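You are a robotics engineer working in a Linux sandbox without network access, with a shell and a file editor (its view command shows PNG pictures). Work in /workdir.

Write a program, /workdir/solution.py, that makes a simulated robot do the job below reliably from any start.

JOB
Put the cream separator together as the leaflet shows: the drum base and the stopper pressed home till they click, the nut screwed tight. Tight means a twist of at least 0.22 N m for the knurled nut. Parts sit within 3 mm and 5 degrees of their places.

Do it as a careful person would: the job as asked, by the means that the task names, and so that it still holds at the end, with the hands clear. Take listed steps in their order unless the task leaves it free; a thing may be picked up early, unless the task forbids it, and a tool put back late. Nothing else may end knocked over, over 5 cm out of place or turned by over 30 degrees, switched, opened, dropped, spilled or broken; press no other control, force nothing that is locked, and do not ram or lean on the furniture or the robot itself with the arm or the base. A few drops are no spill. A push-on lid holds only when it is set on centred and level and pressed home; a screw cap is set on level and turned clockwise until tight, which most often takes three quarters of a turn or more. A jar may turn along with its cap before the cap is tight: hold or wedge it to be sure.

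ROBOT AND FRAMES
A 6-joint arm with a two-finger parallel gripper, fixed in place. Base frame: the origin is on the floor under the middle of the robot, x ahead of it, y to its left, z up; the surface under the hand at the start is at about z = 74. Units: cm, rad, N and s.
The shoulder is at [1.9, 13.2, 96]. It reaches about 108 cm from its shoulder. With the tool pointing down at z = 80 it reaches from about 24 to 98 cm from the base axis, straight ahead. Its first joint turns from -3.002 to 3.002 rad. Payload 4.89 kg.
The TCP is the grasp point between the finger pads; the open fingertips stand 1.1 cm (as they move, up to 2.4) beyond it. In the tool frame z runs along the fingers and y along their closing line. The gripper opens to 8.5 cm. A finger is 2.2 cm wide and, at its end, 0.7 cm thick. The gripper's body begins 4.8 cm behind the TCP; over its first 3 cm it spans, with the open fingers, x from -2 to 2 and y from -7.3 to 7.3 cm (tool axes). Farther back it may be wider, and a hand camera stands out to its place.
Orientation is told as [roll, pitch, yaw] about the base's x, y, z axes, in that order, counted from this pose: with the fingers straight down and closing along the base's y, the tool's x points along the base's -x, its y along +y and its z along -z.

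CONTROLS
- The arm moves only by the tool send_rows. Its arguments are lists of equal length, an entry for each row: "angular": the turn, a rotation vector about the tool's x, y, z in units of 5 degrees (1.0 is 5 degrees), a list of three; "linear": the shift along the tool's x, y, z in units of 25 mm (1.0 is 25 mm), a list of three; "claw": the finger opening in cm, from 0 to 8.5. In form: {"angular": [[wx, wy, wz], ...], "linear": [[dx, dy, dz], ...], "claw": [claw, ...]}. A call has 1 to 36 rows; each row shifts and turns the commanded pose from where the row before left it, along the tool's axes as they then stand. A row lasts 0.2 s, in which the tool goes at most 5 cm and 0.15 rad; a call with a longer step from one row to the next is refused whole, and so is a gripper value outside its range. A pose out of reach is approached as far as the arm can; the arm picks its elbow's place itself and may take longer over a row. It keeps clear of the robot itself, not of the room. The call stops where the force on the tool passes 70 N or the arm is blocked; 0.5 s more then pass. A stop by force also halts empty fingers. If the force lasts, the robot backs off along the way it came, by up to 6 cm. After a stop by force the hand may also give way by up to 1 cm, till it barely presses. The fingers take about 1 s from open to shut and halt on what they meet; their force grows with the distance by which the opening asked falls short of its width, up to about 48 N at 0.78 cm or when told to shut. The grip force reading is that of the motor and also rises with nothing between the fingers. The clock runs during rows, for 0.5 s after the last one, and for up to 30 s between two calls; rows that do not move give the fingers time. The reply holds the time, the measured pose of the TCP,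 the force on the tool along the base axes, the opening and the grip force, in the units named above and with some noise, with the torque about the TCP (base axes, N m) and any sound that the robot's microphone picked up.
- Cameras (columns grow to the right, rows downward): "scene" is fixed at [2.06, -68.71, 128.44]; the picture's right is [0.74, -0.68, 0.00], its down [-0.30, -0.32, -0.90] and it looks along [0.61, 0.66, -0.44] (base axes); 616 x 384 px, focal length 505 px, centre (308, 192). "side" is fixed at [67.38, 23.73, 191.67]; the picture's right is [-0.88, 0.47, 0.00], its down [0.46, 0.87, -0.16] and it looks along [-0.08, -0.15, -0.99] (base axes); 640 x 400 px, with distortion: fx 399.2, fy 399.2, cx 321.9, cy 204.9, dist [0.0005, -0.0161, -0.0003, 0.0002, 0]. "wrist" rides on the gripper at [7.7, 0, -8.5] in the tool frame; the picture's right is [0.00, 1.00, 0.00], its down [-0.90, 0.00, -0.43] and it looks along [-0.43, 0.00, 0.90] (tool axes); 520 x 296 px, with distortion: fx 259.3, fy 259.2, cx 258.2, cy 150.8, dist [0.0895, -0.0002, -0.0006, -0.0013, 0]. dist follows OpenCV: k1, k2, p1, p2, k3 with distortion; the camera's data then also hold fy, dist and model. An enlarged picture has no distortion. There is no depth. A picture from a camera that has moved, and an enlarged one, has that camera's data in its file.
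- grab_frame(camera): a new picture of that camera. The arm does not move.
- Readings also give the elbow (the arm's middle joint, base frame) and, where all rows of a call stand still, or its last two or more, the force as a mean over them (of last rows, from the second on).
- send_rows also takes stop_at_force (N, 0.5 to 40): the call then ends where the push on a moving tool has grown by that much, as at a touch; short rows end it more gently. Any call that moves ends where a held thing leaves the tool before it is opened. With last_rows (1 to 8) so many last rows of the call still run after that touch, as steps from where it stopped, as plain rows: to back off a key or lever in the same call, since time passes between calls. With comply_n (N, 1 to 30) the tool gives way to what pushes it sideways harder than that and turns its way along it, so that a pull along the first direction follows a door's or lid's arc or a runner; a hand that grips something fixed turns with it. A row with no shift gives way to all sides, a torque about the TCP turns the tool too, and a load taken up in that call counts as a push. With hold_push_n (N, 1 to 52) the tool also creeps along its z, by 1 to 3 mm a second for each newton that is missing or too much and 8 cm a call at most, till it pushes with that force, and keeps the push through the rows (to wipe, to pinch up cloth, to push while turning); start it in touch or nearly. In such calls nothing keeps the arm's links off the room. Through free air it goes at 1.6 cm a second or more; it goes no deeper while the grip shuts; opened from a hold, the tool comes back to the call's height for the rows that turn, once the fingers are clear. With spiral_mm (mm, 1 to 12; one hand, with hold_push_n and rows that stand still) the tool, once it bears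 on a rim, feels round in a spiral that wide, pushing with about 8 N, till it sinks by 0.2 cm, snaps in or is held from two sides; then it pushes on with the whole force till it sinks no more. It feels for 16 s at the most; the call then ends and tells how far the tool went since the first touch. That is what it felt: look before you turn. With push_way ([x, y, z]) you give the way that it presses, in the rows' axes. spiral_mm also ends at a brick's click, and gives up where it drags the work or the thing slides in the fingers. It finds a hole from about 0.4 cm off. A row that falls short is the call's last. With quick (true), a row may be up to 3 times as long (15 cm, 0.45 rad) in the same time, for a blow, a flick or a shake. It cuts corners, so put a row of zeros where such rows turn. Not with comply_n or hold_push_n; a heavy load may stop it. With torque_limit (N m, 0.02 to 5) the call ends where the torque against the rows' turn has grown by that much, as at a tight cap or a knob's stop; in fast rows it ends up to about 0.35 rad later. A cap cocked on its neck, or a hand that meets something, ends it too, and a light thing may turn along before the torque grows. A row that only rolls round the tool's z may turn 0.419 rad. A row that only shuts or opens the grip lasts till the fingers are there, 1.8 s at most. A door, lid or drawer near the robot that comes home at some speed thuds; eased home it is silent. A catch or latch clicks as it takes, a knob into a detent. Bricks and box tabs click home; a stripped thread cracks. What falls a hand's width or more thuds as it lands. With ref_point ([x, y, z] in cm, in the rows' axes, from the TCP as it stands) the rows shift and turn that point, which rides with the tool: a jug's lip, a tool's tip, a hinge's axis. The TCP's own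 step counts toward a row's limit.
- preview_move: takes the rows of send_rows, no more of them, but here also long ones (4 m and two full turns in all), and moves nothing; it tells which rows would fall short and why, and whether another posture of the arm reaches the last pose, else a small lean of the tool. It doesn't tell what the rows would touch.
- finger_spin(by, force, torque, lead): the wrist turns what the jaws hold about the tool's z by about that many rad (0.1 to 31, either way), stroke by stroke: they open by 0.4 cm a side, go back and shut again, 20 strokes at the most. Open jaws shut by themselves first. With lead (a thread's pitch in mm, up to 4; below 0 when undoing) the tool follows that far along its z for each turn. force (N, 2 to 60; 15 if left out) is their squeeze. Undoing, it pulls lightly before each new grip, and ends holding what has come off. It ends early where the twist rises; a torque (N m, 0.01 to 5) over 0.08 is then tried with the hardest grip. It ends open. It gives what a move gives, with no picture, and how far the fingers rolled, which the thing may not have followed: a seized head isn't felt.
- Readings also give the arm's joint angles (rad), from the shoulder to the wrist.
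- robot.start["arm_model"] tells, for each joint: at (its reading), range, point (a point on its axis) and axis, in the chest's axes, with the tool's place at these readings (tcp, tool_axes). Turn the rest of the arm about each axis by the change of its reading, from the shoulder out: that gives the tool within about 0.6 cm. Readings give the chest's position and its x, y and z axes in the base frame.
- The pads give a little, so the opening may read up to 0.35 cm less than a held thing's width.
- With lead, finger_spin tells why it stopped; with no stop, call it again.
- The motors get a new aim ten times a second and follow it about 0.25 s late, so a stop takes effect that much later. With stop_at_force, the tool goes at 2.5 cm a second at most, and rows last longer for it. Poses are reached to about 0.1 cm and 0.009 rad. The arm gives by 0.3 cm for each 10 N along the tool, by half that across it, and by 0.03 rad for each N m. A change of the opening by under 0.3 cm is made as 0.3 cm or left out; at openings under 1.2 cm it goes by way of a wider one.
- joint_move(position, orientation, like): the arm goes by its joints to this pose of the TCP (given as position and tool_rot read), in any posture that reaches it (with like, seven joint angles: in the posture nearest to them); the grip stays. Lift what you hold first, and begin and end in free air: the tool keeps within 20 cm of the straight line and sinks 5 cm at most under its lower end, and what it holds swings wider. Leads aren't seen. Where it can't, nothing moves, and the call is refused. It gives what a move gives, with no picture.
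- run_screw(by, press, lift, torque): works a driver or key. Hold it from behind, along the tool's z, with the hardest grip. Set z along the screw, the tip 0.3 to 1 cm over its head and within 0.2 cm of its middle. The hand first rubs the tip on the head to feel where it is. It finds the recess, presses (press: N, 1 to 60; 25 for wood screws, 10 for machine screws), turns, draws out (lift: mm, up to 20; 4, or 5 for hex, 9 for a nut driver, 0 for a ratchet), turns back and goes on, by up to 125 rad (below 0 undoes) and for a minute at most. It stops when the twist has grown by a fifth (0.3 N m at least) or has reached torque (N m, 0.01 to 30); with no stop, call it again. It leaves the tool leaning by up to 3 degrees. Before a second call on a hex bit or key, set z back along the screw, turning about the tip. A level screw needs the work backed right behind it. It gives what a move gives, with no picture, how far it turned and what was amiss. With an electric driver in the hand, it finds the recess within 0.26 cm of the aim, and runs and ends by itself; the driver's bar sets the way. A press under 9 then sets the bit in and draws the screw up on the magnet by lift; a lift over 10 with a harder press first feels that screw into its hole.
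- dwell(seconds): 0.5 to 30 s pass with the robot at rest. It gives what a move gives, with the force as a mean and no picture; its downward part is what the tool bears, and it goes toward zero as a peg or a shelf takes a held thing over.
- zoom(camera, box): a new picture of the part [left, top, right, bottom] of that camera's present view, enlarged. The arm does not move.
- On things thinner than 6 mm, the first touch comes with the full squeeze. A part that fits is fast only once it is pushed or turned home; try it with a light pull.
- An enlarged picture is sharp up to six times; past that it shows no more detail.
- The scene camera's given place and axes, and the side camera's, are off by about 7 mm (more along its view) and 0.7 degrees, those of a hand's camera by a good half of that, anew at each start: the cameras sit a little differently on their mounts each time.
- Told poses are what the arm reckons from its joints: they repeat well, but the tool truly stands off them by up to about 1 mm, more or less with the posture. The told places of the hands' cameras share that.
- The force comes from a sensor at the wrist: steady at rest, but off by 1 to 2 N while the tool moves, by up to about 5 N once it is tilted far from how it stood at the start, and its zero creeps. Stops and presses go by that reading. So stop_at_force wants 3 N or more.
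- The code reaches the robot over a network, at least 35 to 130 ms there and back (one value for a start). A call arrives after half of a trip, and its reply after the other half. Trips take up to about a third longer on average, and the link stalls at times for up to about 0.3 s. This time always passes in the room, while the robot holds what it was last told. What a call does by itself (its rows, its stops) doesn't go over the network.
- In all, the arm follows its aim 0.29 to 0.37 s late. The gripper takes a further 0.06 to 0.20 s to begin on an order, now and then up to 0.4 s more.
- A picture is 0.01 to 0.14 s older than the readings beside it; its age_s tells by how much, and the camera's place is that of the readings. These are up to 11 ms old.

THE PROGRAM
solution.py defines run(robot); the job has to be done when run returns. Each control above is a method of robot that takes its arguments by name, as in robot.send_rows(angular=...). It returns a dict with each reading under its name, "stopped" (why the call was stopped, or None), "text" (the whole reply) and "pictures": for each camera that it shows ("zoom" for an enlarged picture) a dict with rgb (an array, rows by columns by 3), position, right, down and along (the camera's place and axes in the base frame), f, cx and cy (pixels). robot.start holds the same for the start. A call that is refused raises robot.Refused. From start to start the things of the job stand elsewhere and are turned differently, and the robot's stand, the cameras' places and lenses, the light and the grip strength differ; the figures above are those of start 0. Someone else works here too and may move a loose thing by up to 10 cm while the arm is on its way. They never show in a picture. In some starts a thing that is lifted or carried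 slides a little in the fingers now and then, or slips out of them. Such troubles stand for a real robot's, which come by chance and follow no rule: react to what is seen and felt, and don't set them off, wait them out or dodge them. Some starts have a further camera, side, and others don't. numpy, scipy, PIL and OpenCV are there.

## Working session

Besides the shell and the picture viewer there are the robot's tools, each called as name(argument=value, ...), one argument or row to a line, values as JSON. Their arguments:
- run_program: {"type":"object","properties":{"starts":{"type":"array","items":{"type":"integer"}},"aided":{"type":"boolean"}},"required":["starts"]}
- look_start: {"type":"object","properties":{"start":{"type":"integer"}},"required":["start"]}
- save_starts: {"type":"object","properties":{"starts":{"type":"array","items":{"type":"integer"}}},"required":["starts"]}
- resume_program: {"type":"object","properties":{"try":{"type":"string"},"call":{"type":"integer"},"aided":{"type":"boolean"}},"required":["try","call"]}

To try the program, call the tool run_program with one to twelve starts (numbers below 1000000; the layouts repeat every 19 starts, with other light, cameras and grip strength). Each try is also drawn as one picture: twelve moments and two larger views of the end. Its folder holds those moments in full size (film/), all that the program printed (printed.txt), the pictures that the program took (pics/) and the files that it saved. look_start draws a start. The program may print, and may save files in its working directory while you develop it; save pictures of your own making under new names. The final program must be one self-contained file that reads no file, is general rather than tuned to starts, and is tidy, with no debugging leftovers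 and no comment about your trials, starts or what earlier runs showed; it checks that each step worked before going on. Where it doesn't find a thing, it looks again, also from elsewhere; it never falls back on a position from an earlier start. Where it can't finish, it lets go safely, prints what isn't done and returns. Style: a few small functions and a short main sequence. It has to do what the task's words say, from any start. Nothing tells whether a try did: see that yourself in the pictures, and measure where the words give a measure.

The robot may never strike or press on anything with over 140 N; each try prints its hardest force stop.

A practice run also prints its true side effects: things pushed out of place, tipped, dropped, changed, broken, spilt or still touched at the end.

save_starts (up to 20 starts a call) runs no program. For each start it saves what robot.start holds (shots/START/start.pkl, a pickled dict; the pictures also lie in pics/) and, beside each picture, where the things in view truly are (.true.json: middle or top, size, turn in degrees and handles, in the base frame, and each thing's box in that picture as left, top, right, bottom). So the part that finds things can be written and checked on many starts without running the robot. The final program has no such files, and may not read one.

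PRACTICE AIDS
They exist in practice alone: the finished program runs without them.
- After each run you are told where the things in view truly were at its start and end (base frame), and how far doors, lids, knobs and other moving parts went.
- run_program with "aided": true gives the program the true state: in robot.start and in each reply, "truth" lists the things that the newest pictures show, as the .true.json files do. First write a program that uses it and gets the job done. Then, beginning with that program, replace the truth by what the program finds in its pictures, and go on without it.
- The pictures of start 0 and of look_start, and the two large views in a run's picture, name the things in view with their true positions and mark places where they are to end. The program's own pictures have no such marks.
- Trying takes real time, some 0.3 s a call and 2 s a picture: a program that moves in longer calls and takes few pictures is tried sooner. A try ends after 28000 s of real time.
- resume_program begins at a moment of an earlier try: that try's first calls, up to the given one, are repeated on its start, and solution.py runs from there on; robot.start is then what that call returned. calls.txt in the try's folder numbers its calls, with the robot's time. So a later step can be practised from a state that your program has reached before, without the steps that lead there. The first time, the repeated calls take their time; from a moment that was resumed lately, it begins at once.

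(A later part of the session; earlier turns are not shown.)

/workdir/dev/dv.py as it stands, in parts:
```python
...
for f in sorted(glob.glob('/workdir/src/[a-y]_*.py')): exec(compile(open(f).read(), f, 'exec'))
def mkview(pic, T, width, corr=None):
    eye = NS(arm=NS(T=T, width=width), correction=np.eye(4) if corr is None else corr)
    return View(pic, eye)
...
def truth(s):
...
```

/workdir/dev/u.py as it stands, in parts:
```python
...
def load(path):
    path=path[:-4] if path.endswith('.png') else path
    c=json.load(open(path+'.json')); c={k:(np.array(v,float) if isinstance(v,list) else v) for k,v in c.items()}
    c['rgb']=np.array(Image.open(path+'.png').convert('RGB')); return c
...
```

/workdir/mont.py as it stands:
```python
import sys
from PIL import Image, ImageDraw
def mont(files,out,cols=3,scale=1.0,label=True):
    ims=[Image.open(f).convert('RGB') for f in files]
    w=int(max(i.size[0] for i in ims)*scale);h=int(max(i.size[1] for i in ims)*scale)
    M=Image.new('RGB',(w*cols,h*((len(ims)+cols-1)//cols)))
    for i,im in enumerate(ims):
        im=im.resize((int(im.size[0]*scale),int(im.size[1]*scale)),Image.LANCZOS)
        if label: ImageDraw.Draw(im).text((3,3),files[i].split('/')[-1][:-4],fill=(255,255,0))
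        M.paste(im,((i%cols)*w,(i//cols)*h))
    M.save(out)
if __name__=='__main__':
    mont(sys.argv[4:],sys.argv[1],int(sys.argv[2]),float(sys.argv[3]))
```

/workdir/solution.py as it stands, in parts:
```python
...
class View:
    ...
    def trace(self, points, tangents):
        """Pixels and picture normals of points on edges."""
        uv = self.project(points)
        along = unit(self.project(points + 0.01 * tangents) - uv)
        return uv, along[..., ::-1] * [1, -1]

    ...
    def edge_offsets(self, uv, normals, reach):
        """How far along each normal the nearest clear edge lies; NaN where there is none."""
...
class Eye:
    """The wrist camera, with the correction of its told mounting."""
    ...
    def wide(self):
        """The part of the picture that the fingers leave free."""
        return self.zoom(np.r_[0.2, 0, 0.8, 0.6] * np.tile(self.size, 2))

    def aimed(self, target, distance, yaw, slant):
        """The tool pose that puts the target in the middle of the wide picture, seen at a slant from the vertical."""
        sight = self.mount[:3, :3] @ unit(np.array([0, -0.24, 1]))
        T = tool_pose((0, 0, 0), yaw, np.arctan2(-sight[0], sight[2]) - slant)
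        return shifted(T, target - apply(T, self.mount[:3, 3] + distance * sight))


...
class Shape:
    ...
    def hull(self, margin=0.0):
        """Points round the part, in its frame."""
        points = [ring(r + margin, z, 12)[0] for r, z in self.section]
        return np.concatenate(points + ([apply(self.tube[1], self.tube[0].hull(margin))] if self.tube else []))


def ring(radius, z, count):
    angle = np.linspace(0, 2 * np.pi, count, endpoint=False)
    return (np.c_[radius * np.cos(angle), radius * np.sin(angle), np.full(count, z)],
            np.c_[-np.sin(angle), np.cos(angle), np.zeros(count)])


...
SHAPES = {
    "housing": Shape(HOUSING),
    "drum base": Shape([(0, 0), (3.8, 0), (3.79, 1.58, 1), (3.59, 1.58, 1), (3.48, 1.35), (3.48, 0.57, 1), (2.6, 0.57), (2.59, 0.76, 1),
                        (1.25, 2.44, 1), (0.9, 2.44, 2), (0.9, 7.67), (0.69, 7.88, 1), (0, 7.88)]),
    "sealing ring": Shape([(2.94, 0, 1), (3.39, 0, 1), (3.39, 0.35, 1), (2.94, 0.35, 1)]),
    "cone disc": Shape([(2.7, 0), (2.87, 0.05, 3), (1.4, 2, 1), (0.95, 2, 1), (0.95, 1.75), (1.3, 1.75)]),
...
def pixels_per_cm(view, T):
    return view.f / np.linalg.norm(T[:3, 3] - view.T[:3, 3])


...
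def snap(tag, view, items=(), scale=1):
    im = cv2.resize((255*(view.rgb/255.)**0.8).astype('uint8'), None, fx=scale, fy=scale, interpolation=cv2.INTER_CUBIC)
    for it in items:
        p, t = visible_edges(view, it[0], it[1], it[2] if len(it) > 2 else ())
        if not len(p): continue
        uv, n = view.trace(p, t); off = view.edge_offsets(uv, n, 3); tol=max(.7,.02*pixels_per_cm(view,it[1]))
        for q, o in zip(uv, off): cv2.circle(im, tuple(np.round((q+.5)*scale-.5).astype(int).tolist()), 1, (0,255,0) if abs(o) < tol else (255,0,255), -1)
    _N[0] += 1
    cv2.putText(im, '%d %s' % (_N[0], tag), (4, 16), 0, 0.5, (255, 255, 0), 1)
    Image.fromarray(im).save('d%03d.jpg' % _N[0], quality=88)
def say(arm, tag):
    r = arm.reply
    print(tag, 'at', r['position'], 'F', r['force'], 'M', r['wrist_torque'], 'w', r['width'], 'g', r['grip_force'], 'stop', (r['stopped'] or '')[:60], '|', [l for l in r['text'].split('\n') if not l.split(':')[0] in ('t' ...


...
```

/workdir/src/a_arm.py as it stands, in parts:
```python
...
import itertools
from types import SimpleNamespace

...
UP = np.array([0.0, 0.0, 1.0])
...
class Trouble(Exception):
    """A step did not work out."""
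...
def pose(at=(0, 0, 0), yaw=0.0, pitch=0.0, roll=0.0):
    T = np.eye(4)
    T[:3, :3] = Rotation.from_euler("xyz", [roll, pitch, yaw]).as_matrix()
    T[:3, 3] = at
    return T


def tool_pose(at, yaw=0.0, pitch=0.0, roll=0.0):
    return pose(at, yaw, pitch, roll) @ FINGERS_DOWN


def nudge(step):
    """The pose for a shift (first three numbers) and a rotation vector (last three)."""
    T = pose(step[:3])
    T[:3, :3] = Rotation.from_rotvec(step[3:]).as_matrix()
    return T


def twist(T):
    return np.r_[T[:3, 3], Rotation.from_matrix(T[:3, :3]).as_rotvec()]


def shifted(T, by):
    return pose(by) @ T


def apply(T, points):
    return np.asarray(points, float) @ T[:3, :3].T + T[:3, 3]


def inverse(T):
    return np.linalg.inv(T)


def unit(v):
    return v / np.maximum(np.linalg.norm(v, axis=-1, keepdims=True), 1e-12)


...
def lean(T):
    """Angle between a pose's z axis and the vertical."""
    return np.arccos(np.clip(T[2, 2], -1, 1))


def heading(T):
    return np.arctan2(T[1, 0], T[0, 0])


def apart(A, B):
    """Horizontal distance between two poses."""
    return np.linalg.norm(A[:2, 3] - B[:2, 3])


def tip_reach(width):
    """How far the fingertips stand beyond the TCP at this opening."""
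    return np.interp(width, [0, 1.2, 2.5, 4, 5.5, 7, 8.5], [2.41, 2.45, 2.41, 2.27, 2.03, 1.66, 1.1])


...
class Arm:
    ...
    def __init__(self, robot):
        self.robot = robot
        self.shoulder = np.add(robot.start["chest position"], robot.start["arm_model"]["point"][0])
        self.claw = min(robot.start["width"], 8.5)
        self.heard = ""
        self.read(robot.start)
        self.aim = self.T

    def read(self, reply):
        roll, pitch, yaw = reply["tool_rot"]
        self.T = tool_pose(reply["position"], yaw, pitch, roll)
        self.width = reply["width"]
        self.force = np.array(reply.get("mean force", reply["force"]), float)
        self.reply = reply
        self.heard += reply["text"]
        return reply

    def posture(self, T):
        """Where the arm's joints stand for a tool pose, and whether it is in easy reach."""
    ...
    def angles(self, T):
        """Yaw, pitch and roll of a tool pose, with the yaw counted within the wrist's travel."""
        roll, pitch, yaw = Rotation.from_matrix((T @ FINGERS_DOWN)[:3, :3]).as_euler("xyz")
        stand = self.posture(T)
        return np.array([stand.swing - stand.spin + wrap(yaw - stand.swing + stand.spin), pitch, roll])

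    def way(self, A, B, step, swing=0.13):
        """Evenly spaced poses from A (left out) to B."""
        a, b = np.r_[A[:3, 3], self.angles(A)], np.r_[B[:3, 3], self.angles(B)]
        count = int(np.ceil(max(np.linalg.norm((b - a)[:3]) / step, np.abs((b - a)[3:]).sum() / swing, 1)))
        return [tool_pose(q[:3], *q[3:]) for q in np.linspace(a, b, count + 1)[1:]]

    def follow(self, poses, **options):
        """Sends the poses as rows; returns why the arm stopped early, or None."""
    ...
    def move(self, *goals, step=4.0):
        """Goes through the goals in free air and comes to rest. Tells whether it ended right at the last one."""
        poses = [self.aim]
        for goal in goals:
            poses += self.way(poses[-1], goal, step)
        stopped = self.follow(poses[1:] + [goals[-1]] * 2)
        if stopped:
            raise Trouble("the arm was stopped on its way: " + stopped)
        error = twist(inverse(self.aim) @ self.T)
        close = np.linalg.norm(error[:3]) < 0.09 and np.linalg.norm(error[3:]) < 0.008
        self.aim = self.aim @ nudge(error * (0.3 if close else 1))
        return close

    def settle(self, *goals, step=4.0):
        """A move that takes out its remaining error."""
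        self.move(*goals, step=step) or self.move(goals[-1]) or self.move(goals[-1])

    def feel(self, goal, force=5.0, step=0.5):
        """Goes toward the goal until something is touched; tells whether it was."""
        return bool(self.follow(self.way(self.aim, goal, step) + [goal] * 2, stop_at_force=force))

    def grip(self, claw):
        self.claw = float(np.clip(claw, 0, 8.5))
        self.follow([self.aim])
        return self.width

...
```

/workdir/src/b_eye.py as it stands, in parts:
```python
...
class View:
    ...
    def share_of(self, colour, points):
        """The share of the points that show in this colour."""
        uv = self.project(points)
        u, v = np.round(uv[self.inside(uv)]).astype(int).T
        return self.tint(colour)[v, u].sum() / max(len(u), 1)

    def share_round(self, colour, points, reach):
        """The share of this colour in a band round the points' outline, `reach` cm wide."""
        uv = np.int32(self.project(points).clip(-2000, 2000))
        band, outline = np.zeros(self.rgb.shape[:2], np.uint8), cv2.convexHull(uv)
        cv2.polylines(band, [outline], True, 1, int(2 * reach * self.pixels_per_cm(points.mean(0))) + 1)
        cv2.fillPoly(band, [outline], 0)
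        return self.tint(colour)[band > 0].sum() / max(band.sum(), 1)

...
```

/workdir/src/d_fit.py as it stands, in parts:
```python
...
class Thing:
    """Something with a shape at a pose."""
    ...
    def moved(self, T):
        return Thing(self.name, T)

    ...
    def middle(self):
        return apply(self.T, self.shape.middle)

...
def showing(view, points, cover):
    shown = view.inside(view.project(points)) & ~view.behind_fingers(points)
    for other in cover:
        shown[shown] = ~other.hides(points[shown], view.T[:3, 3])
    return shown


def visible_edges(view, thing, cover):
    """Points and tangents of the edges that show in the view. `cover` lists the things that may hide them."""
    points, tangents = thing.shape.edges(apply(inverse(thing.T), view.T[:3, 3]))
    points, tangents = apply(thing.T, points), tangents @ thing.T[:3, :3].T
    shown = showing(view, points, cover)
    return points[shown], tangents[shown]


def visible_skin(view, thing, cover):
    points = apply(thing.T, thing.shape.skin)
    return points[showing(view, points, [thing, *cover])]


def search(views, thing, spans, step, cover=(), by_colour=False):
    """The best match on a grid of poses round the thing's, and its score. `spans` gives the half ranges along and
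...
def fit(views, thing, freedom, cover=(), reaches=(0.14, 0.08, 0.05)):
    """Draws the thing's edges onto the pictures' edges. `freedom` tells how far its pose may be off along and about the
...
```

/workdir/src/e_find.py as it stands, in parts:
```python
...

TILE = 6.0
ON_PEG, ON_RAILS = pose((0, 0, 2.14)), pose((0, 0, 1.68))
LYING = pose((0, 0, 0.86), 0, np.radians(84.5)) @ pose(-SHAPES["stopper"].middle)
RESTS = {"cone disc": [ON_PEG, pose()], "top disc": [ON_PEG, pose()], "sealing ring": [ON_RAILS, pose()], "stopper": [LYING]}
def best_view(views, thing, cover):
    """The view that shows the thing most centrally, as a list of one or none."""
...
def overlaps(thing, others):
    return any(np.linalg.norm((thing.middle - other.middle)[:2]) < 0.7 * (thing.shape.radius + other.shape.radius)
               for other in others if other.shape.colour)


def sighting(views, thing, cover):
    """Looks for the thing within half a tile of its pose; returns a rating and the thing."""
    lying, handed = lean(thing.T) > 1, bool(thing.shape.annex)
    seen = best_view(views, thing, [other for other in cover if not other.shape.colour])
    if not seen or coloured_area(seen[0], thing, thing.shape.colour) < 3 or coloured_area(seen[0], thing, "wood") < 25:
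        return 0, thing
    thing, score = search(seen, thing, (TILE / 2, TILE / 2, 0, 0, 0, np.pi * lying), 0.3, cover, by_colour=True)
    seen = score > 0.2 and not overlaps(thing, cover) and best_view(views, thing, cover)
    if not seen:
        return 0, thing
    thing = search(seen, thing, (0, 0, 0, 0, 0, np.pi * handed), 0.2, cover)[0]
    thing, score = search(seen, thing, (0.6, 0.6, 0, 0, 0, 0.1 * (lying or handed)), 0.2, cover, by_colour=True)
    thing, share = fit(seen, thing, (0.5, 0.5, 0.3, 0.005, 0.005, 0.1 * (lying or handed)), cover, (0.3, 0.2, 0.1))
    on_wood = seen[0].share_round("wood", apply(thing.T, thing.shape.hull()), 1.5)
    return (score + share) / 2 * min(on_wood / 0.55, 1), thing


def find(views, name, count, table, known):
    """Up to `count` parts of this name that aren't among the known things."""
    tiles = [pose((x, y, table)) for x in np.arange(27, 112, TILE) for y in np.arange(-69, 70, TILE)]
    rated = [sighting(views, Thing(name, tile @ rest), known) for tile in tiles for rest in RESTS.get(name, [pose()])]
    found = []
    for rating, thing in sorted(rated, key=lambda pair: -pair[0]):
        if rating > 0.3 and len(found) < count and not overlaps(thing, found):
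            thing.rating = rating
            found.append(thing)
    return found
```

```bash
cd /workdir; python3 - <<'E'
p='src/a_arm.py'; s=open(p).read()
s=s.replace('''            poses += self.way(poses[-1], goal, step)
        stopped = self.follow(poses[1:] + [goals[-1]] * 2)''','''            poses += self.way(poses[-1], goal, step) + [goal]
        stopped = self.follow(poses[1:] + [goals[-1]])''')
s=s.replace('''    def grip(self, claw):''','''    def press(self, force, rows=8, **options):
        """Pushes straight down with this force for a while."""
        return self.follow([self.aim] * rows, hold_push_n=force, push_way=(-self.aim[2, :3]).tolist(), **options)

    def grip(self, claw):''')
s=s.replace('''def apply(T, points):''','''def raised(T, by):
    return shifted(T, by * UP)


def drawn_back(T, by):
    return T @ pose((0, 0, -by))


def apply(T, points):''')
s=s.replace("from types import SimpleNamespace","from collections import namedtuple\nfrom types import SimpleNamespace")
open(p,'w').write(s)

p='src/e_find.py'; s=open(p).read()
s=s.replace('''    on_wood = seen[0].share_round("wood", apply(thing.T, thing.shape.hull()), 1.5)
    return (score + share) / 2 * min(on_wood / 0.55, 1), thing
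''','''    on_wood = seen[0].share_round("wood", apply(thing.T, thing.shape.hull()), 1.5)
    in_colour = seen[0].share_of(thing.shape.colour, visible_skin(seen[0], thing, cover))
    return (score + share) / 2 * min(on_wood / 0.55, 1) * min(in_colour / 0.45, 1), thing
''')
a=s.index('def find(')
s=s[:a]+'''def find(views, name, count, table, known):
    """Up to `count` parts of this name that aren't among the known things."""
    tiles = [pose((x, y, table)) for x in np.arange(27, 112, TILE) for y in np.arange(-69, 70, TILE)]
    found = []
    for rest in RESTS.get(name, [pose()]):
        rated = [sighting(views, Thing(name, tile @ rest), known + found) for tile in tiles if len(found) < count]
        for rating, thing in sorted(rated, key=lambda pair: -pair[0]):
            if rating > SEEN and len(found) < count and not overlaps(thing, found):
                found.append(thing)
    return found


def find_leaflet(views, table):
    guesses = [Thing("leaflet", pose((x, y, table))) for x in (75, 90, 105) for y in range(-45, 46, 15)]
    leaflet = max((search(views, guess, (7.5, 7.5, 0, 0, 0, 0.5), 1.2) for guess in guesses), key=lambda pair: pair[1])[0]
    leaflet, score = search(views, leaflet, (2, 2, 0, 0, 0, 0.1), 0.5)
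    return [leaflet] if score > 0.6 else []


class Bench:
    """What is known of the table: the fixtures, the loose parts and the separator as far as it is built."""

    EASIEST_FIRST = ["milk bowl", "float chamber", "skim milk spout", "cream spout", "hood", "drum base", "float", "nut",
                     "top disc", "cone disc", "sealing ring", "stopper"]

    def __init__(self, table):
        self.table, self.fixtures, self.loose, self.stack = table, [], [], []

    @property
    def things(self):
        return self.fixtures + self.loose + self.stack

    def but(self, thing):
        return [other for other in self.things if other is not thing]

    def top(self):
        return max(thing.T[2, 3] + thing.shape.height for thing in self.stack)

    def forget(self, thing):
        self.loose = [other for other in self.loose if other is not thing]

    def take_stock(self, views, wanted):
        """Forgets the loose parts that the views show to be gone, and searches them for the wanted ones that are missing."""
        for thing in self.loose:
            if best_view(views, thing, self.but(thing)):
                rating, seen = sighting(views, thing, self.but(thing))
                if rating < SEEN or apart(seen.T, thing.T) > 1:
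                    self.forget(thing)
        found = []
        for name in self.EASIEST_FIRST:
            missing = wanted.count(name) - [thing.name for thing in self.loose].count(name)
            found += find(views, name, missing, self.table, self.things + found)
        self.loose += found
        self.note_supports(views, [thing for thing in found if thing.T[2, 3] > self.table + 1.4])

    def note_supports(self, views, parts):
        """Notes the rack or the pegs that these parts rest on."""
        def fixture(name, at, spans):
            guess = Thing(name, pose((*at[:2], self.table)))
            self.fixtures = [other for other in self.fixtures if other.name != name]
            self.fixtures.append(search(views, guess, spans, 0.2, self.loose)[0])
        pegs = [part.T[:3, 3] for part in parts if "disc" in part.name]
        self.fixtures += [Thing("peg", pose((*at[:2], self.table))) for at in pegs]
        if len(pegs) > 5:
            fixture("peg board", (np.min(pegs, 0) + np.max(pegs, 0)) / 2, (1, 1, 0, 0, 0, np.pi / 2))
        for part in parts:
            if part.name == "sealing ring":
                fixture("rack", part.middle, (0.6, 0.6, 0, 0, 0, np.pi))
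'''
s=s.replace("TILE = 6.0\n","TILE, SEEN = 6.0, 0.45\n")
open(p,'w').write(s)
E
cat > src/f_plan.py <<'E'


# ---------------------------------------------------------------- planning grasps and routes

Grip = namedtuple("Grip", "offset height low width opening tilts", defaults=[(0, 12, -12, 24, -24, 36, -36)])
Grip.__doc__ = """How a part is held: the jaws' distance from its axis, the heights of the contact and of the fingertips over its
foot, its width there, the opening to come with, and the tool's possible tilts about the closing line in degrees."""
GRIPS = {
    "drum base": Grip(0, 6.9, 5.9, 1.8, 4.5),
    "sealing ring": Grip(3.14, 0.17, -0.15, 0.45, 1.7, (42,)),
    "cone disc": Grip(0, 0.03, -0.4, 5.6, 6.9, (0,)),
    "top disc": Grip(0, 0.03, -0.4, 5.6, 6.9, (0,)),
    "hood": Grip(0, 5.5, 5.05, 3.6, 5.5),
    "nut": Grip(0, 0.7, 0.25, 3.36, 5.3, (0,)),
    "skim milk spout": Grip(4.67, 5.4, 5.1, 0.6, 1.8),
    "cream spout": Grip(4.67, 3.82, 3.52, 0.6, 1.8),
    "float chamber": Grip(5.21, 3.1, 2.3, 0.4, 1.8),
    "float": Grip(0, 1.1, 0.75, 4.8, 6.2),
    "milk bowl": Grip(7.77, 6, 5, 0.4, 2),
    "stopper": Grip(0, 7, 5.5, 2.3, 3.6, (45, -45, 55, -55, 35, -35)),
}
HOVER, TALLEST = 6.0, 8.0


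def grasps(part, table):
    """The tool's possible poses in the part's frame, each with a cost."""
    grip = GRIPS[part.name]
    corners = [(x, y * (grip.opening / 2 + 0.7), tip_reach(grip.width)) for x in (-1.1, 1.1) for y in (-1, 1)]
    for tilt, side, azimuth in itertools.product(np.radians(grip.tilts), {-grip.offset, grip.offset}, np.radians(range(0, 360, 15))):
        rise, slope, sign = grip.height - grip.low, max(abs(tilt), 1e-6), np.copysign(1, tilt)
        corner = min(rise / np.sin(slope), 2.2) / np.cos(slope) / 2 - rise * np.tan(slope)
        grasp = pose(yaw=azimuth) @ tool_pose((sign * corner, side, grip.low), 0, tilt) @ pose((sign * 1.1, 0, -tip_reach(grip.width)))
        T = part.T @ grasp
        too_deep = max(table + 0.05 - apply(T, corners)[:, 2].min(), 0) / max(-T[2, 2], 0.01)
        if T[2, 2] < -0.5 and too_deep < 1.3:
            yield drawn_back(grasp, too_deep), 3 * abs(slope - np.radians(grip.tilts[0])) + 2 * too_deep


def hand_balls(width):
    """Balls (x, y, z, radius) in the tool frame that cover the hand and its camera."""
    tip, half = tip_reach(width), width / 2
    jaw = [(x, half + 0.35, tip - 0.35, 0.35) for x in (-0.8, 0, 0.8)]
    jaw += [(x, half + 0.7, tip - back, 0.65) for x in (-0.5, 0.5) for back in (1.3, 2.2, 3.1)]
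    jaw += [(x, half + 1.6, -2.4, 1.3) for x in (-0.7, 0.7)] + [(x, min(half + 3, 5.7), -4.4, 1.7) for x in (-0.4, 0.4)]
    jaw += [(0, y, z, 2.3) for y in (0, 2.5, 4.2 + 0.3 * half) for z in (-6.9, -8.8)] + [(0, 0.6, -10, 2.5)]
    body = [(0, 0, z, 4.2) for z in (-12, -15, -18, -21, -24)] + [(8, 0, -10, 2.6), (5, 0, -11, 2), (-4.2, 0, -10, 2.5)]
    return np.array(jaw + [(x, -y, z, r) for x, y, z, r in jaw] + body)


def gaps(centres, radii, things):
    """For each row of balls, its least distance from the things."""
    gap = np.full(centres.shape[:-1], 9.0)
    for thing in things:
        near = np.linalg.norm(centres - thing.middle, axis=-1) < thing.shape.bound + 12
        if near.any():
            gap[near] = np.minimum(gap[near], thing.distance(centres[near]))
    return (gap - radii).min(-1)


def room(arm, poses, balls, things):
    """For each tool pose, the clearance of the balls and of the arm from the things (-9 out of reach), and the height of
    the lowest ball."""
    stands = [arm.posture(T) for T in poses]
    links = [np.r_[np.linspace(*stand.chain[:2], 6), stand.chain[2:]] for stand in stands]
    centres = np.concatenate([[apply(T, balls[:, :3]) for T in poses], links], axis=1)
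    radii = np.r_[balls[:, 3], np.full(len(links[0]), 6.0)]
    return np.where([stand.ok for stand in stands], gaps(centres, radii, things), -9), (centres[..., 2] - radii).min(1)


def crowding(gap, least, ample):
    """The cost of a clearance."""
    return np.inf if gap < least else 3 * max(1 - gap / ample, 0) ** 2


def plan_grasp(arm, bench, part, goals, shunned=()):
    """The cheapest grasp that has room both where the part lies and at one of its goals: (cost, grasp, goal)."""
    balls, others = hand_balls(GRIPS[part.name].opening), bench.but(part)
    picks = []
    for grasp, cost in grasps(part, bench.table):
        T = part.T @ grasp
        gap, lowest = room(arm, [T, drawn_back(T, 2), drawn_back(T, HOVER), raised(T, 4), raised(T, TALLEST + 2)], balls, others)
        own = gaps(np.array([apply(drawn_back(T, back), balls[:, :3]) for back in (0, 1, 2)]), balls[:, 3], [part])
        if lowest.min() > bench.table - 0.1 and own.min() > -0.1:
            cost += crowding(gap.min(), 0.05, 2) + 0.15 * abs(arm.angles(T)[0] - arm.angles(arm.aim)[0])
            picks.append((cost + sum(2 * (np.abs(twist(inverse(T) @ old)).max() < 0.7) for old in shunned), grasp))
    best = (np.inf, None, None)
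    for cost, grasp in sorted(picks, key=lambda pick: pick[0]):
        for goal in goals if cost < best[0] else ():
            T = goal @ grasp
            clear = max(bench.top() + 2 - goal[2, 3], HOVER)
            gap = room(arm, [T, raised(T, clear), drawn_back(T, HOVER)], balls, [o for o in others if o not in bench.stack[1:]])[0]
            total = cost + crowding(gap.min(), 0.05, 2) + 0.15 * abs(arm.angles(T)[0] - arm.angles(part.T @ grasp)[0])
            total += 2 * max(abs(arm.posture(T).spin) - 2.2, 0)
            if total < best[0]:
                best = (total, grasp, goal)
    return best


def plan_route(arm, bench, goal, balls):
    """Two waypoints that take the hand up, across over everything on the table, and down to the goal."""
    def cost(first, second):
        waypoints = [shifted(arm.aim, first), shifted(goal, second)]
        legs = [arm.way(A, B, 2.5) for A, B in zip([arm.aim] + waypoints, waypoints + [goal])]
        gap, lowest = room(arm, [arm.aim] + sum(legs, []), balls, bench.things)
        across = slice(len(legs[0]), len(legs[0]) + len(legs[1]) + 1)
        low = max(bench.table + TALLEST + 1.5 - lowest[across].min(), 0)
        tight = crowding(gap.min(), min(gap[0], gap[-1], 0.5) - 0.3, 1) + 10 * crowding(gap[across].min(), 0, 3)
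        return tight + 3 * low + 0.1 * (np.linalg.norm(first) + np.linalg.norm(second)), waypoints

    best = (np.inf, None)
    rises = sorted(itertools.product((0, 2, 5, 9, 14, 20, 27), repeat=2), key=sum)
    detours = np.random.default_rng(0).uniform((-20, -20, 0), (15, 20, 25), (150, 2, 3))
    for first, second in [np.outer(pair, UP) for pair in rises] + list(detours):
        if 0.1 * (np.linalg.norm(first) + np.linalg.norm(second)) < best[0]:
            best = min(best, cost(first, second), key=lambda route: route[0])
    if best[1] is None:
        raise Trouble("there is no free way for the hand")
    return best[1]
E
cat > src/g_job.py <<'E'


# ---------------------------------------------------------------- the leaflet's steps

Step = namedtuple("Step", "name level turn", defaults=[None])
Step.__doc__ = "A part, the height of its foot over the housing's and, for a spout, its bearing from the cord in degrees."
STEPS = [Step("drum base", 8.3), Step("sealing ring", 8.87), *[Step("cone disc", 9.08 + 0.37 * k) for k in range(7)],
         Step("top disc", 11.68), Step("hood", 9.24), Step("nut", 15.3), Step("skim milk spout", 7.75, 110),
         Step("cream spout", 12.73, -110), Step("float chamber", 16.1), Step("float", 17.4), Step("milk bowl", 19.1),
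         Step("stopper", 19.6)]
SURVEY = [(x, y) for row, x in enumerate((45, 68, 90)) for y in (48, 16, -16, -48)[::(-1) ** row]]
SECOND_SURVEY = [(x, y) for row, x in enumerate((38, 58, 78, 98)) for y in (-56, -28, 0, 28, 56)[::(-1) ** row]]
TIGHT = 0.33


class Worker:
    """Looks, reaches and handles; `held` is the part in the hand, in the tool frame."""

    def __init__(self, robot):
        self.arm = Arm(robot)
        self.eye, self.bench = Eye(self.arm), Bench(74.0)
        self.held, self.shunned, self.todo = None, [], list(STEPS)

    # -- moving

    def balls(self):
        balls = hand_balls(max(self.arm.width, self.arm.claw))
        if self.held:
            balls = np.r_[balls, np.insert(apply(self.held.T, self.held.shape.hull()), 3, 0.3, axis=1)]
        return balls

    def travel(self, goal):
        self.arm.move(*plan_route(self.arm, self.bench, goal, self.balls()), goal, step=2.5 if self.held else 4.0)

    def go_to_see(self, target, distance, yaw, slants):
        """Takes the camera to the first free place from which it sees the target; tells whether there was one."""
        poses = [self.eye.aimed(target, distance, yaw + turn, np.radians(slant)) for turn in (0, 0.8, -0.8, 1.6, -1.6) for slant in slants]
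        free = np.flatnonzero(room(self.arm, poses, self.balls(), self.bench.things)[0] > 2.5)
        if len(free):
            self.travel(poses[free[0]])
        return len(free) > 0

    # -- looking

    def survey(self, spots, slant=0):
        slants = slant + np.array([0, 8, -8, 16, -16, 24, 32, 40])
        return [self.eye.wide() for x, y in spots
                if self.go_to_see(np.array([x, y, self.bench.table]), 56, 0.7 * np.arctan2(y, x - self.arm.shoulder[0]), slants)]

    def close_up(self, thing, margin=0.8):
        return self.eye.close_up(apply(thing.T, thing.shape.hull(margin)))

    def get_bearings(self):
        """Finds the housing, sets the camera right on it and takes stock of the table."""
        bench, views = self.bench, []
        self.arm.move(raised(self.arm.aim, max(bench.table + 38 - self.arm.aim[2, 3], 0)))
        for spots, slant in ((SURVEY, 0), (SECOND_SURVEY, 15)):
            views += self.survey(spots, slant)
            bench.fixtures = find_leaflet(views, bench.table)
            bench.stack = find(views, "housing", 1, bench.table, bench.fixtures)
            if bench.stack:
                break
        else:
            raise Trouble("the housing is not to be seen")
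        bench.stack = [self.measure_housing(bench.stack[0])]
        bench.table = bench.stack[0].T[2, 3]
        bench.take_stock(views, [step.name for step in self.todo])

    def measure_housing(self, housing):
        views, top = [], apply(housing.T, (0, 0, housing.shape.height))
        for yaw in (-1.6, -0.5, 0.5, 1.6):
            for distance, slant, aside in ((20, 25, 0), (34, -5, 8 * np.sign(yaw))):
                if self.go_to_see(top + apply(pose(yaw=yaw), (0, aside, 0)), distance, yaw, (slant, 12)):
                    views.append(self.close_up(housing, 2.5))
        housing = calibrate(self.eye, views, housing)
        lugs = search(views, Thing("lugs", housing.T), (0, 0, 0, 0, 0, np.pi / 2), 0.1, [housing])[0]
        lugs = fit(views, lugs, (0, 0, 0, 0, 0, 0.02), [housing])[0]
        label = ring(6.35, 4, 60)[0][26:35]
        return max((housing.moved(lugs.T @ pose(yaw=yaw)) for yaw in (0, np.pi)), key=lambda guess: sum(
            view.share_of("blue", apply(guess.T, label)[showing(view, apply(guess.T, label), [guess])]) for view in views))

    def locate(self, name, last_seen):
        """A loose part of this name. If none is known, looks where it was, then all over, then from other places."""
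        for spots, slant in (([], 0), (last_seen, 0), (SURVEY, 0), (SECOND_SURVEY, 15)):
            if spots:
                self.bench.take_stock(self.survey(spots, slant), [step.name for step in self.todo])
            parts = [part for part in self.bench.loose if part.name == name]
            if parts:
                return min(parts, key=lambda part: apart(part.T, self.bench.stack[0].T))
        raise Trouble(f"the {name} is not to be seen")

    def sight(self, part):
        """Sets a loose part's pose right from close by."""
        view, cover = self.close_up(part, 1.5), self.bench.but(part)
        turn = 0.1 * (lean(part.T) > 1 or bool(part.shape.annex))
        seen = search([view], part, (1.2, 1.2, 0, 0, 0, turn), 0.15, cover)[0]
        seen, share = fit([view], seen, (0.3, 0.3, 0.05, 0, 0, turn), cover)
        note("sight", [view], seen, share, cover, part)
        if share < 0.45:
            self.bench.forget(part)
            raise Trouble(f"the {part.name} is not where it was")
        part.T = seen.T

    def check_hold(self):
        """Sees how the held part sits in the fingers."""
        part, cover = self.held.moved(self.arm.T @ self.held.T), self.bench.things
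        view, turn = self.close_up(part, 1.2), 0.1 * bool(part.shape.annex)
        for spans, step in (((0.24, 0.24, 0.24, 0, 0, 0), 0.12), ((0.6, 0.6, 0.9, 0.2, 0.2, 0), 0.2)):
            seen = search([view], part, spans, step, cover)[0]
            seen, share = fit([view], seen, (0.3, 0.3, 0.3, 0.1, 0.1, turn), cover)
            note("hold", [view], seen, share, cover, part)
            if share > 0.55:
                self.held = seen.moved(inverse(self.arm.T) @ seen.T)
                return
        raise Trouble(f"the {part.name} doesn't sit right in the fingers")

    def inspect(self, step):
        """Looks at the separator from two sides. Returns the step's part as it is seen there, or None."""
        stack, part = self.bench.stack, Thing(step.name, self.seat(step))
        yaw, views = self.arm.angles(self.arm.aim)[0], []
        target = np.r_[part.middle[:2], part.middle[2] + 0.3 * part.shape.height]
        distance = 10 + 2.4 * part.shape.radius + max(self.bench.top() - target[2], 0)
        for slant in (28, -5):
            if self.go_to_see(target, distance, yaw, (slant, 12)):
                views.append(self.close_up(part, 1.5))
        turn, above = 0.1 * (step.turn is not None), max(self.bench.top() - part.T[2, 3], 1) / 2
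        tries = [(part, (0, 0, 0, 0, 0, turn)), (part.moved(raised(part.T, above)), (0.4, 0.4, above, 0.3, 0.3, 0))]
        for guess, spans in tries:
            seen = search(views, guess, spans, 0.15, stack)[0]
            seen, share = fit(views, seen, (0.3, 0.3, 0.3, 0.1, 0.1, turn), stack)
            note("inspect", views, seen, share, stack, part)
            if share > 0.55:
                return seen
        return None

    # -- handling

    def seat(self, step):
        return self.bench.stack[0].T @ pose((0, 0, step.level), np.radians(step.turn or 0))

    def goals(self, step, part):
        """The poses in which the part may be set on. Discs keep their bearing, so that they nest alike."""
        seat = self.seat(step)
        if step.turn is not None:
            return [seat]
        turns = [0] if "disc" in step.name else np.radians(range(0, 360, 30))
        return [pose(seat[:3, 3], heading(part.T) + turn) for turn in turns]

    def pick(self, part, goals):
        """Takes the part up; returns the goal that suits the grasp."""
        arm, grip = self.arm, GRIPS[part.name]
        for _ in range(3):
            planned_for = part.T
            cost, grasp, goal = plan_grasp(arm, self.bench, part, goals, self.shunned)
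            if grasp is None:
                raise Trouble(f"there is no room to take the {part.name}")
            arm.claw = grip.opening
            self.travel(drawn_back(part.T @ grasp, HOVER))
            self.sight(part)
            if apart(part.T, planned_for) < 0.6:
                break
        T = part.T @ grasp
        self.shunned.append(T)
        arm.settle(drawn_back(T, 3.5))
        if arm.feel(T, 6):
            if np.linalg.norm(arm.T[:3, 3] - T[:3, 3]) > 0.3:
                raise Trouble(f"something is in the way at the {part.name}")
            arm.move(raised(arm.aim, 0.08))
        self.bench.forget(part)
        if not 0.3 * grip.width < arm.grip(0) < grip.width + 0.5:
            raise Trouble(f"the fingers missed the {part.name}")
        self.held = part.moved(inverse(arm.T) @ part.T)
        arm.move(raised(arm.aim, 4), step=1)
        self.check_hold()
        return goal

    def carry_over(self, goal):
        """Brings the held part right over its goal, just clear of the separator."""
        over = raised(goal, max(self.bench.top() + 1.5 - goal[2, 3], 1.5))
        self.travel(over @ inverse(self.held.T))
        self.check_hold()
        self.arm.settle(over @ inverse(self.held.T))

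    def height_over(self, goal):
        return (self.arm.T @ self.held.T)[2, 3] - goal[2, 3]

    def lower(self, goal, force=6):
        return self.arm.feel(goal @ inverse(self.held.T), force)

    def slide_on(self, goal):
        """Lowers the held part onto its seat, giving way sideways, and feeling round if it bears on a rim."""
        self.lower(raised(goal, -0.3))
        note("lowered", self.height_over(goal), self.arm)
        for force, options in ((12, {"comply_n": 2}), (14, {"spiral_mm": 3})):
            if self.height_over(goal) > 0.15:
                self.arm.press(force, **options)
                note("pressed", self.height_over(goal), self.arm)
        if self.height_over(goal) > 0.5:
            raise Trouble(f"the {self.held.name} doesn't go onto its seat")

    def let_go(self, opening=None):
        arm = self.arm
        arm.grip(opening or arm.width + 1.1)
        self.held = None
        arm.move(drawn_back(arm.aim, HOVER), step=1.5)

    def click_home(self, step):
        """Presses on the part's top with shut fingers, harder and harder, until it clicks."""
        arm, top = self.arm, apply(self.seat(step), (0, 0, SHAPES[step.name].height))
        T = drawn_back(tool_pose(top, arm.angles(arm.aim)[0]), tip_reach(0))
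        arm.claw = 0.0
        arm.move(raised(arm.aim, 2), raised(T, 6))
        arm.settle(raised(T, 2))
        arm.feel(raised(T, -0.3))
        for force in (15, 25, 35, 45, 52):
            if "snap" not in arm.heard:
                arm.press(force)
                note("click", force, arm.T[2, 3] - T[2, 3], arm)
        arm.move(raised(T, 4), step=1.5)
        if "snap" not in arm.heard:
            raise Trouble(f"the {step.name} didn't click")

    def screw_tight(self, goal):
        arm = self.arm
        self.lower(raised(goal, 0.4), 4)
        note("nut on", self.height_over(goal), arm)
        for _ in range(4):
            reply = arm.read(arm.robot.finger_spin(by=25, force=20, torque=TIGHT, lead=1.5))
            arm.aim, arm.claw = arm.T, arm.width
            note("spun", self.height_over(goal), arm)
            if "torque asked" in (reply["stopped"] or ""):
                return self.let_go(GRIPS["nut"].opening)
        self.let_go(GRIPS["nut"].opening)
        raise Trouble("the nut doesn't get tight")

    def lay_ring(self, goal):
        """Lowers the ring with its far side dipped into the groove first, as the fingers don't fit in there."""
        level = raised(goal, 1.33)
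        pinch = apply(level @ inverse(self.held.T), (0, 0, tip_reach(0.5) - 0.5))
        hinge = np.cross(UP, unit((level[:3, 3] - pinch) * [1, 1, 0]))
        dipped = nudge(np.r_[pinch, np.radians(7) * hinge]) @ shifted(level, -pinch)
        self.lower(raised(level, 2.5))
        self.arm.settle(raised(dipped, 1.8) @ inverse(self.held.T), step=1)
        if self.lower(raised(dipped, -0.3), 3):
            self.arm.move(raised(self.arm.aim, 0.15))
        note("ring", self.height_over(dipped), self.arm)
        self.let_go(1.2)

    def set_on(self, step, goal):
        self.carry_over(goal)
        self.arm.heard = ""
        if step.name == "sealing ring":
            self.lay_ring(goal)
        elif step.name == "nut":
            self.screw_tight(goal)
        elif "disc" in step.name:
            drop = max(self.bench.stack[1].T[2, 3] + 2.15 - goal[2, 3], 0.15)
            self.lower(raised(goal, drop), 3)
            note("disc", self.height_over(goal), drop, self.arm)
            self.let_go(6.6)
        else:
            self.slide_on(goal)
            self.let_go()
        if step.name in ("drum base", "stopper"):
            self.click_home(step)

    def seated(self, step, part):
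        error = twist(inverse(self.seat(step)) @ part.T)
        return (np.abs(error[:3]).max() < 0.2 and lean(part.T) < np.radians(3)
                and (step.turn is None or abs(error[5]) < np.radians(3.5)))

    def install(self, step):
        self.shunned, last_seen = [], []
        for _ in range(1):
            part = self.locate(step.name, last_seen)
            last_seen = [part.middle[:2]]
            self.set_on(step, self.pick(part, self.goals(step, part)))
            part = self.inspect(step)
            if part:
                note("seated", step.name, self.seated(step, part))
                self.bench.stack.append(part)
                return
        raise Trouble(f"the {step.name} could not be put in place")


def run(robot):
    worker = Worker(robot)
    try:
        worker.get_bearings()
        note("bench", worker)
        while worker.todo:
            worker.install(worker.todo[0])
            worker.todo.pop(0)
        print("The separator is put together.")
    except (Trouble, robot.Refused) as trouble:
        print(f"Stopped: {trouble}. Not done: " + ", ".join(step.name for step in worker.todo))
E
cat >> src/d_fit.py <<'E'


def calibrate(eye, views, thing):
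    """Corrects the camera's mounting so that all views agree on where an upright thing stands; returns the thing."""
    for spans in ((1.2, 1.2, 0.9, 0, 0, 0), (0.2, 0.2, 0.2, 0, 0, 0), (0,) * 6):
        prior = np.c_[np.diag([0.02 / 0.5] * 3 + [0.02 / 0.008] * 3), np.zeros((6, 3))]
        rows, wanted = [prior], [-prior[:, :6] @ twist(eye.correction)]
        for view in views:
            seen, share = fit([view], search([view], thing, spans, 0.12)[0], (1, 1, 1, 0, 0, 0))
            if share > 0.5:
                mark, expected = (apply(inverse(view.T) @ T, (0, 0, 8.5)) for T in (seen.T, thing.T))
                trust = np.eye(3) - 0.75 * np.outer(unit(mark), unit(mark))
                rows.append(trust @ np.c_[np.eye(3), np.cross(np.eye(3), mark).T, -view.T[:3, :3].T])
                wanted.append(trust @ (expected - mark))
        if len(rows) < 5:
            raise Trouble(f"the {thing.name} is not to be made out from close by")
        step = np.linalg.lstsq(np.concatenate(rows), np.concatenate(wanted), rcond=None)[0]
        note("calibrate", len(rows) - 1, step, np.abs(np.concatenate(rows) @ step - np.concatenate(wanted))[6:].max())
        eye.correction, thing = eye.correction @ nudge(step[:6]), thing.moved(shifted(thing.T, step[6:]))
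    return thing
E
cat > dev/hook.py <<'E'


# ---- dev hooks
import pickle, time
from PIL import Image
_N = [0]
_KNOWN = ('t','position','tool_rot','force','wrist_torque','width','grip_force','joint angles','elbow','chest position','chest axes','mean force')
def ps(T): return np.r_[T[:3,3], np.degrees(T[:2,2]), np.degrees(heading(T))].round(2).tolist()
def snap(tag, view, things=(), cover=()):
    im = (255*(view.rgb/255.)**0.8).astype('uint8')
    for th in things:
        p, t = visible_edges(view, th, cover)
        if not len(p): continue
        uv, n = view.trace(p, t); off = view.edge_offsets(uv, n, 3); tol=max(.7,.02*view.pixels_per_cm(th.middle))
        for q, o in zip(uv, off): cv2.circle(im, tuple(np.round(q).astype(int).tolist()), 1, (0,255,0) if abs(o) < tol else (255,0,255), -1)
    _N[0] += 1
    cv2.putText(im, '%d %s' % (_N[0], tag), (4, 16), 0, 0.5, (255, 255, 0), 1)
    Image.fromarray(im).save('d%03d.jpg' % _N[0], quality=88)
def dump(v): return dict(rgb=v.rgb, f=v.f, centre=v.centre, told=v.told, tool=v.tool, width=v.width)
def _fmt(a):
    if isinstance(a, Arm):
        r = a.reply
        return '[t%.0f F%s w%.2f %s %s]' % (r['t'], r['force'], r['width'], (r['stopped'] or '')[:70], [l[:110] for l in r['text'].split('\n') if l.split(':')[0] not in _KNOWN and not l.startswith(('joints allow', 'stopped'))] or '')
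    if isinstance(a, (float, np.floating)): return '%.2f' % a
    if isinstance(a, np.ndarray): return str(a.round(4).tolist())
    return str(a)
def note(tag, *a):
    if a and isinstance(a[0], list) and len(a) == 5:
        views, seen, share, cover, was = a
        for v in views: snap(tag + ' ' + seen.name + ' %.2f' % share, v, [seen], cover)
        print('#%d' % _N[0], tag, seen.name, '%.2f' % share, 'd', (seen.T[:3,3]-was.T[:3,3]).round(2).tolist(), 'rot', np.degrees(twist(seen.T @ inverse(was.T))[3:]).round(1).tolist())
    elif tag == 'bench':
        w = a[0]
        print('corr', twist(w.eye.correction).round(4).tolist(), 'housing', ps(w.bench.stack[0].T), 'loose', len(w.bench.loose), 't', w.arm.reply['t'])
        pickle.dump(dict(corr=w.eye.correction, table=w.bench.table, shoulder=w.arm.shoulder, aim=w.arm.aim, **{k: [(t.name, t.T) for t in getattr(w.bench, k)] for k in ('fixtures', 'loose', 'stack')}), open('bench.pkl', 'wb'))
    else:
        print('  ', tag, *map(_fmt, a))
E
cat > build.sh <<'E'
#!/bin/bash
# dev build: sources + hooks (+ an experiment)
cd /workdir; cat src/*.py dev/hook.py "$@" > solution.py; python3 -c "exec(open('solution.py').read())"
E
chmod +x build.sh; ./build.sh; sed -i "s#^def mkview#def note(*a): pass\ndef mkview#" dev/dv.py; python3 -c "
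import pickle; d=pickle.load(open('shots/0/start.pkl','rb')); print(d.keys())"
```

```text
dict_keys(['stopped', 'text', 't', 'position', 'tool_rot', 'force', 'wrist_torque', 'width', 'grip_force', 'joint angles', 'elbow', 'chest position', 'chest axes', 'pictures', 'arm_model'])
```

run_program(
  starts=[0],
)

```text
start 0: the program ran to its end; ended at 197 s after 85 calls; force stops 0; side effects: none; picture: runs/020_start0/film.png
truly, at the start (base frame, cm): sealing ring middle [59.7, 40.6, 75.9], turned -94.0 degrees; cone disc middle [40.4, 47.1, 77.1], turned -91.0 degrees; cone disc middle [40.2, 38.6, 77.1], turned -91.0 degrees; cone disc middle [40.0, 30.1, 77.1], turned -91.0 degrees; cone disc middle [39.9, 21.6, 77.1], turned -91.0 degrees; cone disc middle [48.9, 46.9, 77.1], turned -91.0 degrees; cone disc middle [48.7, 38.4, 77.1], turned -91.0 degrees; cone disc middle [48.5, 29.9, 77.1], turned -91.0 degrees; top disc middle [48.4, 21.4, 77.5], turned -91.0 degrees; drum hood middle [69.4, 23.4, 77.0], turned -169.0 degrees; skim milk spout middle [43.9, -10.1, 76.9], turned 91.0 degrees; cream spout middle [49.0, -28.0, 76.1], turned 180.0 degrees; float chamber middle [68.1, -1.3, 75.9], turned -83.0 degrees; yellow float middle [67.5, 15.0, 74.8], turned 91.0 degrees; milk bowl middle [76.3, -30.3, 77.5], turned -106.0 degrees; drum base middle [58.7, 15.6, 77.9], turned 100.0 degrees
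truly, at the end (base frame, cm): sealing ring middle [53.9, 5.0, 83.1], turned -106.0 degrees; cone disc middle [40.4, 47.1, 77.1], turned -91.0 degrees; cone disc middle [40.2, 38.6, 77.1], turned -91.0 degrees; cone disc middle [40.0, 30.1, 77.1], turned -91.0 degrees; cone disc middle [39.9, 21.6, 77.1], turned -91.0 degrees; cone disc middle [48.9, 46.9, 77.1], turned -91.0 degrees; cone disc middle [48.7, 38.4, 77.1], turned -91.0 degrees; cone disc middle [48.5, 29.9, 77.1], turned -91.0 degrees; top disc middle [48.4, 21.4, 77.5], turned -91.0 degrees; drum hood middle [69.4, 23.4, 77.0], turned -169.0 degrees; skim milk spout middle [43.9, -10.1, 76.9], turned 91.0 degrees; cream spout middle [49.0, -28.0, 76.1], turned 180.0 degrees; float chamber middle [68.1, -1.3, 75.9], turned -83.0 degrees; yellow float middle [67.5, 15.0, 74.8], turned 91.0 degrees; milk bowl middle [76.3, -30.3, 77.5], turned -106.0 degrees; drum base middle [54.0, 5.0, 86.3], turned 100.0 degrees
   calibrate 8 [-0.1716, 0.1179, -0.37, -0.0042, -0.0045, -0.0013, 0.3054, -0.3843, 0.2822] 0.02
   calibrate 8 [0.0019, -0.037, 0.0176, -0.0009, -0.0, 0.0, -0.0002, 0.0001, -0.0234] 0.02
   calibrate 8 [0.0001, -0.0075, 0.0036, -0.0002, -0.0, 0.0, -0.0, -0.0, -0.0048] 0.02
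corr [-0.1697, 0.0735, -0.3486, -0.0053, -0.0045, -0.0013] housing [54.01, 4.99, 73.93, 0.02, -0.02, -0.18] loose 18 t 85.8
#1 sight drum base 0.82 d [-0.2, -0.1, -0.06] rot [-0.0, 0.0, -0.0]
#2 hold drum base 0.85 d [0.03, -0.06, -0.1] rot [0.6, 0.0, 0.0]
#3 hold drum base 0.80 d [-0.02, 0.04, -0.01] rot [0.0, -0.0, -0.0]
   lowered 0.12 [t135 F[-0.9, -1.0, 1.5] w1.76 stopped in row 10: the force on the tool changed by as much as was ask ]
   click 15 0.24 [t146 F[-2.4, -0.1, 15.1] w0.00  ]
   click 25 0.17 [t148 F[-2.0, -0.3, 24.4] w0.00  ]
   click 35 0.11 [t151 F[-6.7, 1.6, 33.3] w0.00  ['heard: snap']]
#5 inspect drum base 0.69 d [0.01, -0.05, 0.1] rot [0.5, -0.2, -0.0]
   seated drum base True
#6 sight sealing ring 0.85 d [-0.0, -0.31, 0.04] rot [-0.0, -0.0, 0.0]
#7 hold sealing ring 0.93 d [-0.05, -0.36, 0.2] rot [0.1, -2.2, -0.0]
#8 hold sealing ring 0.92 d [-0.01, -0.01, -0.05] rot [-0.1, -0.2, -0.0]
   ring 0.27 [t186 F[-1.4, -1.2, -1.1] w0.43  ]
#10 inspect sealing ring 0.44 d [-0.07, -0.03, 0.08] rot [-0.1, 0.0, -0.0]
#12 inspect sealing ring 0.36 d [-0.09, -0.06, -0.04] rot [-5.1, -0.4, 0.1]
Stopped: the sealing ring could not be put in place. Not done: sealing ring, cone disc, cone disc, cone disc, cone disc, cone disc, cone disc, cone disc, top disc, hood, nut, skim milk spout, cream spout, float chamber, float, milk bowl, stopper
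```

```bash
cd /workdir; cat dev/last.sh; dev/last.sh 4 0.9 1 12; cat > /tmp/v.py <<'E'
exec(open('dev/dv.py').read())
d=pickle.load(open('runs/020_start0/bench.pkl','rb')); tr=truth(0)
for n,T in d['loose']+d['fixtures']:
    near=[U for m,U in tr if m==n and apart(T,U)<2]
    if n!='peg': print(n,ps(T),(T[:3,3]-near[0][:3,3]).round(2) if near else '')
E
python3 /tmp/v.py; ls runs/020_start0/pics | head -30; cat runs/020_start0/pics/*13*.json | head -40
```

```text
#!/bin/bash
# montage of last run's debug pictures: last.sh cols scale [first last]
d=$(ls -d /workdir/runs/*/ | tail -1); f=$(ls $d/d*.jpg | sed -n "${3:-1},${4:-99}p"); python3 /workdir/mont.py /workdir/pics/a.png ${1:-3} ${2:-1} $f; echo $d
/workdir/runs/020_start0/
milk bowl [76.4, -30.34, 74.07, -0.22, 0.0, -0.0] [ 0.1  -0.04  0.07]
float chamber [68.3, -1.41, 74.15, -0.05, -0.06, -0.0] [ 0.2  -0.11  0.15]
skim milk spout [44.03, -13.11, 73.73, -0.01, 0.05, 90.45] [ 0.08 -0.01 -0.27]
cream spout [51.33, -28.07, 73.88, 0.01, -0.0, 8.82] [ 0.08 -0.07 -0.12]
hood [69.59, 23.47, 73.96, -0.03, 0.03, 0.0] [ 0.19  0.07 -0.04]
drum base [58.94, 15.62, 74.06, -0.16, -0.02, -0.0] [0.24 0.02 0.06]
float [67.67, 15.04, 73.93, -0.0, -0.01, -0.0] [ 0.17  0.04 -0.07]
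nut [40.35, 9.62, 73.91, -0.0, 0.0, 0.0] 
top disc [48.55, 21.46, 76.04, -0.04, 0.01, 0.0] [ 0.15  0.06 -0.06]
cone disc [40.22, 30.12, 76.05, -0.0, -0.0, 0.0] [ 0.22  0.02 -0.05]
cone disc [40.05, 21.62, 76.04, 0.01, 0.0, -0.0] [ 0.15  0.02 -0.06]
cone disc [40.28, 38.68, 76.04, 0.01, -0.0, 0.0] [ 0.08  0.08 -0.06]
cone disc [48.73, 29.95, 76.06, -0.02, 0.01, 0.0] [ 0.23  0.05 -0.04]
cone disc [48.78, 38.49, 76.04, -0.02, 0.0, 0.0] [ 0.08  0.09 -0.06]
cone disc [48.96, 46.97, 76.04, -0.02, 0.01, 0.0] [ 0.06  0.07 -0.06]
cone disc [40.45, 47.17, 76.06, 0.02, -0.01, 0.0] [ 0.05  0.07 -0.04]
sealing ring [59.67, 40.69, 75.61, 0.0, 0.0, -0.0] [-0.03  0.09 -0.09]
stopper [67.66, 43.63, 74.35, 18.93, 53.8, 70.62] 
leaflet [83.07, 30.0, 74.0, 0.0, 0.0, 0.89] 
peg board [44.5, 34.31, 73.93, 0.0, 0.0, 88.66] 
rack [59.87, 40.69, 73.93, 0.0, 0.0, -93.0] 
000_scene.json
000_scene.png
000_side.json
000_side.png
000_wrist.json
000_wrist.png
003_zoom.json
003_zoom.png
006_zoom.json
006_zoom.png
009_zoom.json
009_zoom.png
011_zoom.json
011_zoom.png
014_zoom.json
014_zoom.png
016_zoom.json
016_zoom.png
019_zoom.json
019_zoom.png
021_zoom.json
021_zoom.png
024_zoom.json
024_zoom.png
026_zoom.json
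026_zoom.png
029_zoom.json
029_zoom.png
031_zoom.json
031_zoom.pngcat: 'runs/020_start0/pics/*13*.json': No such file or directory
```

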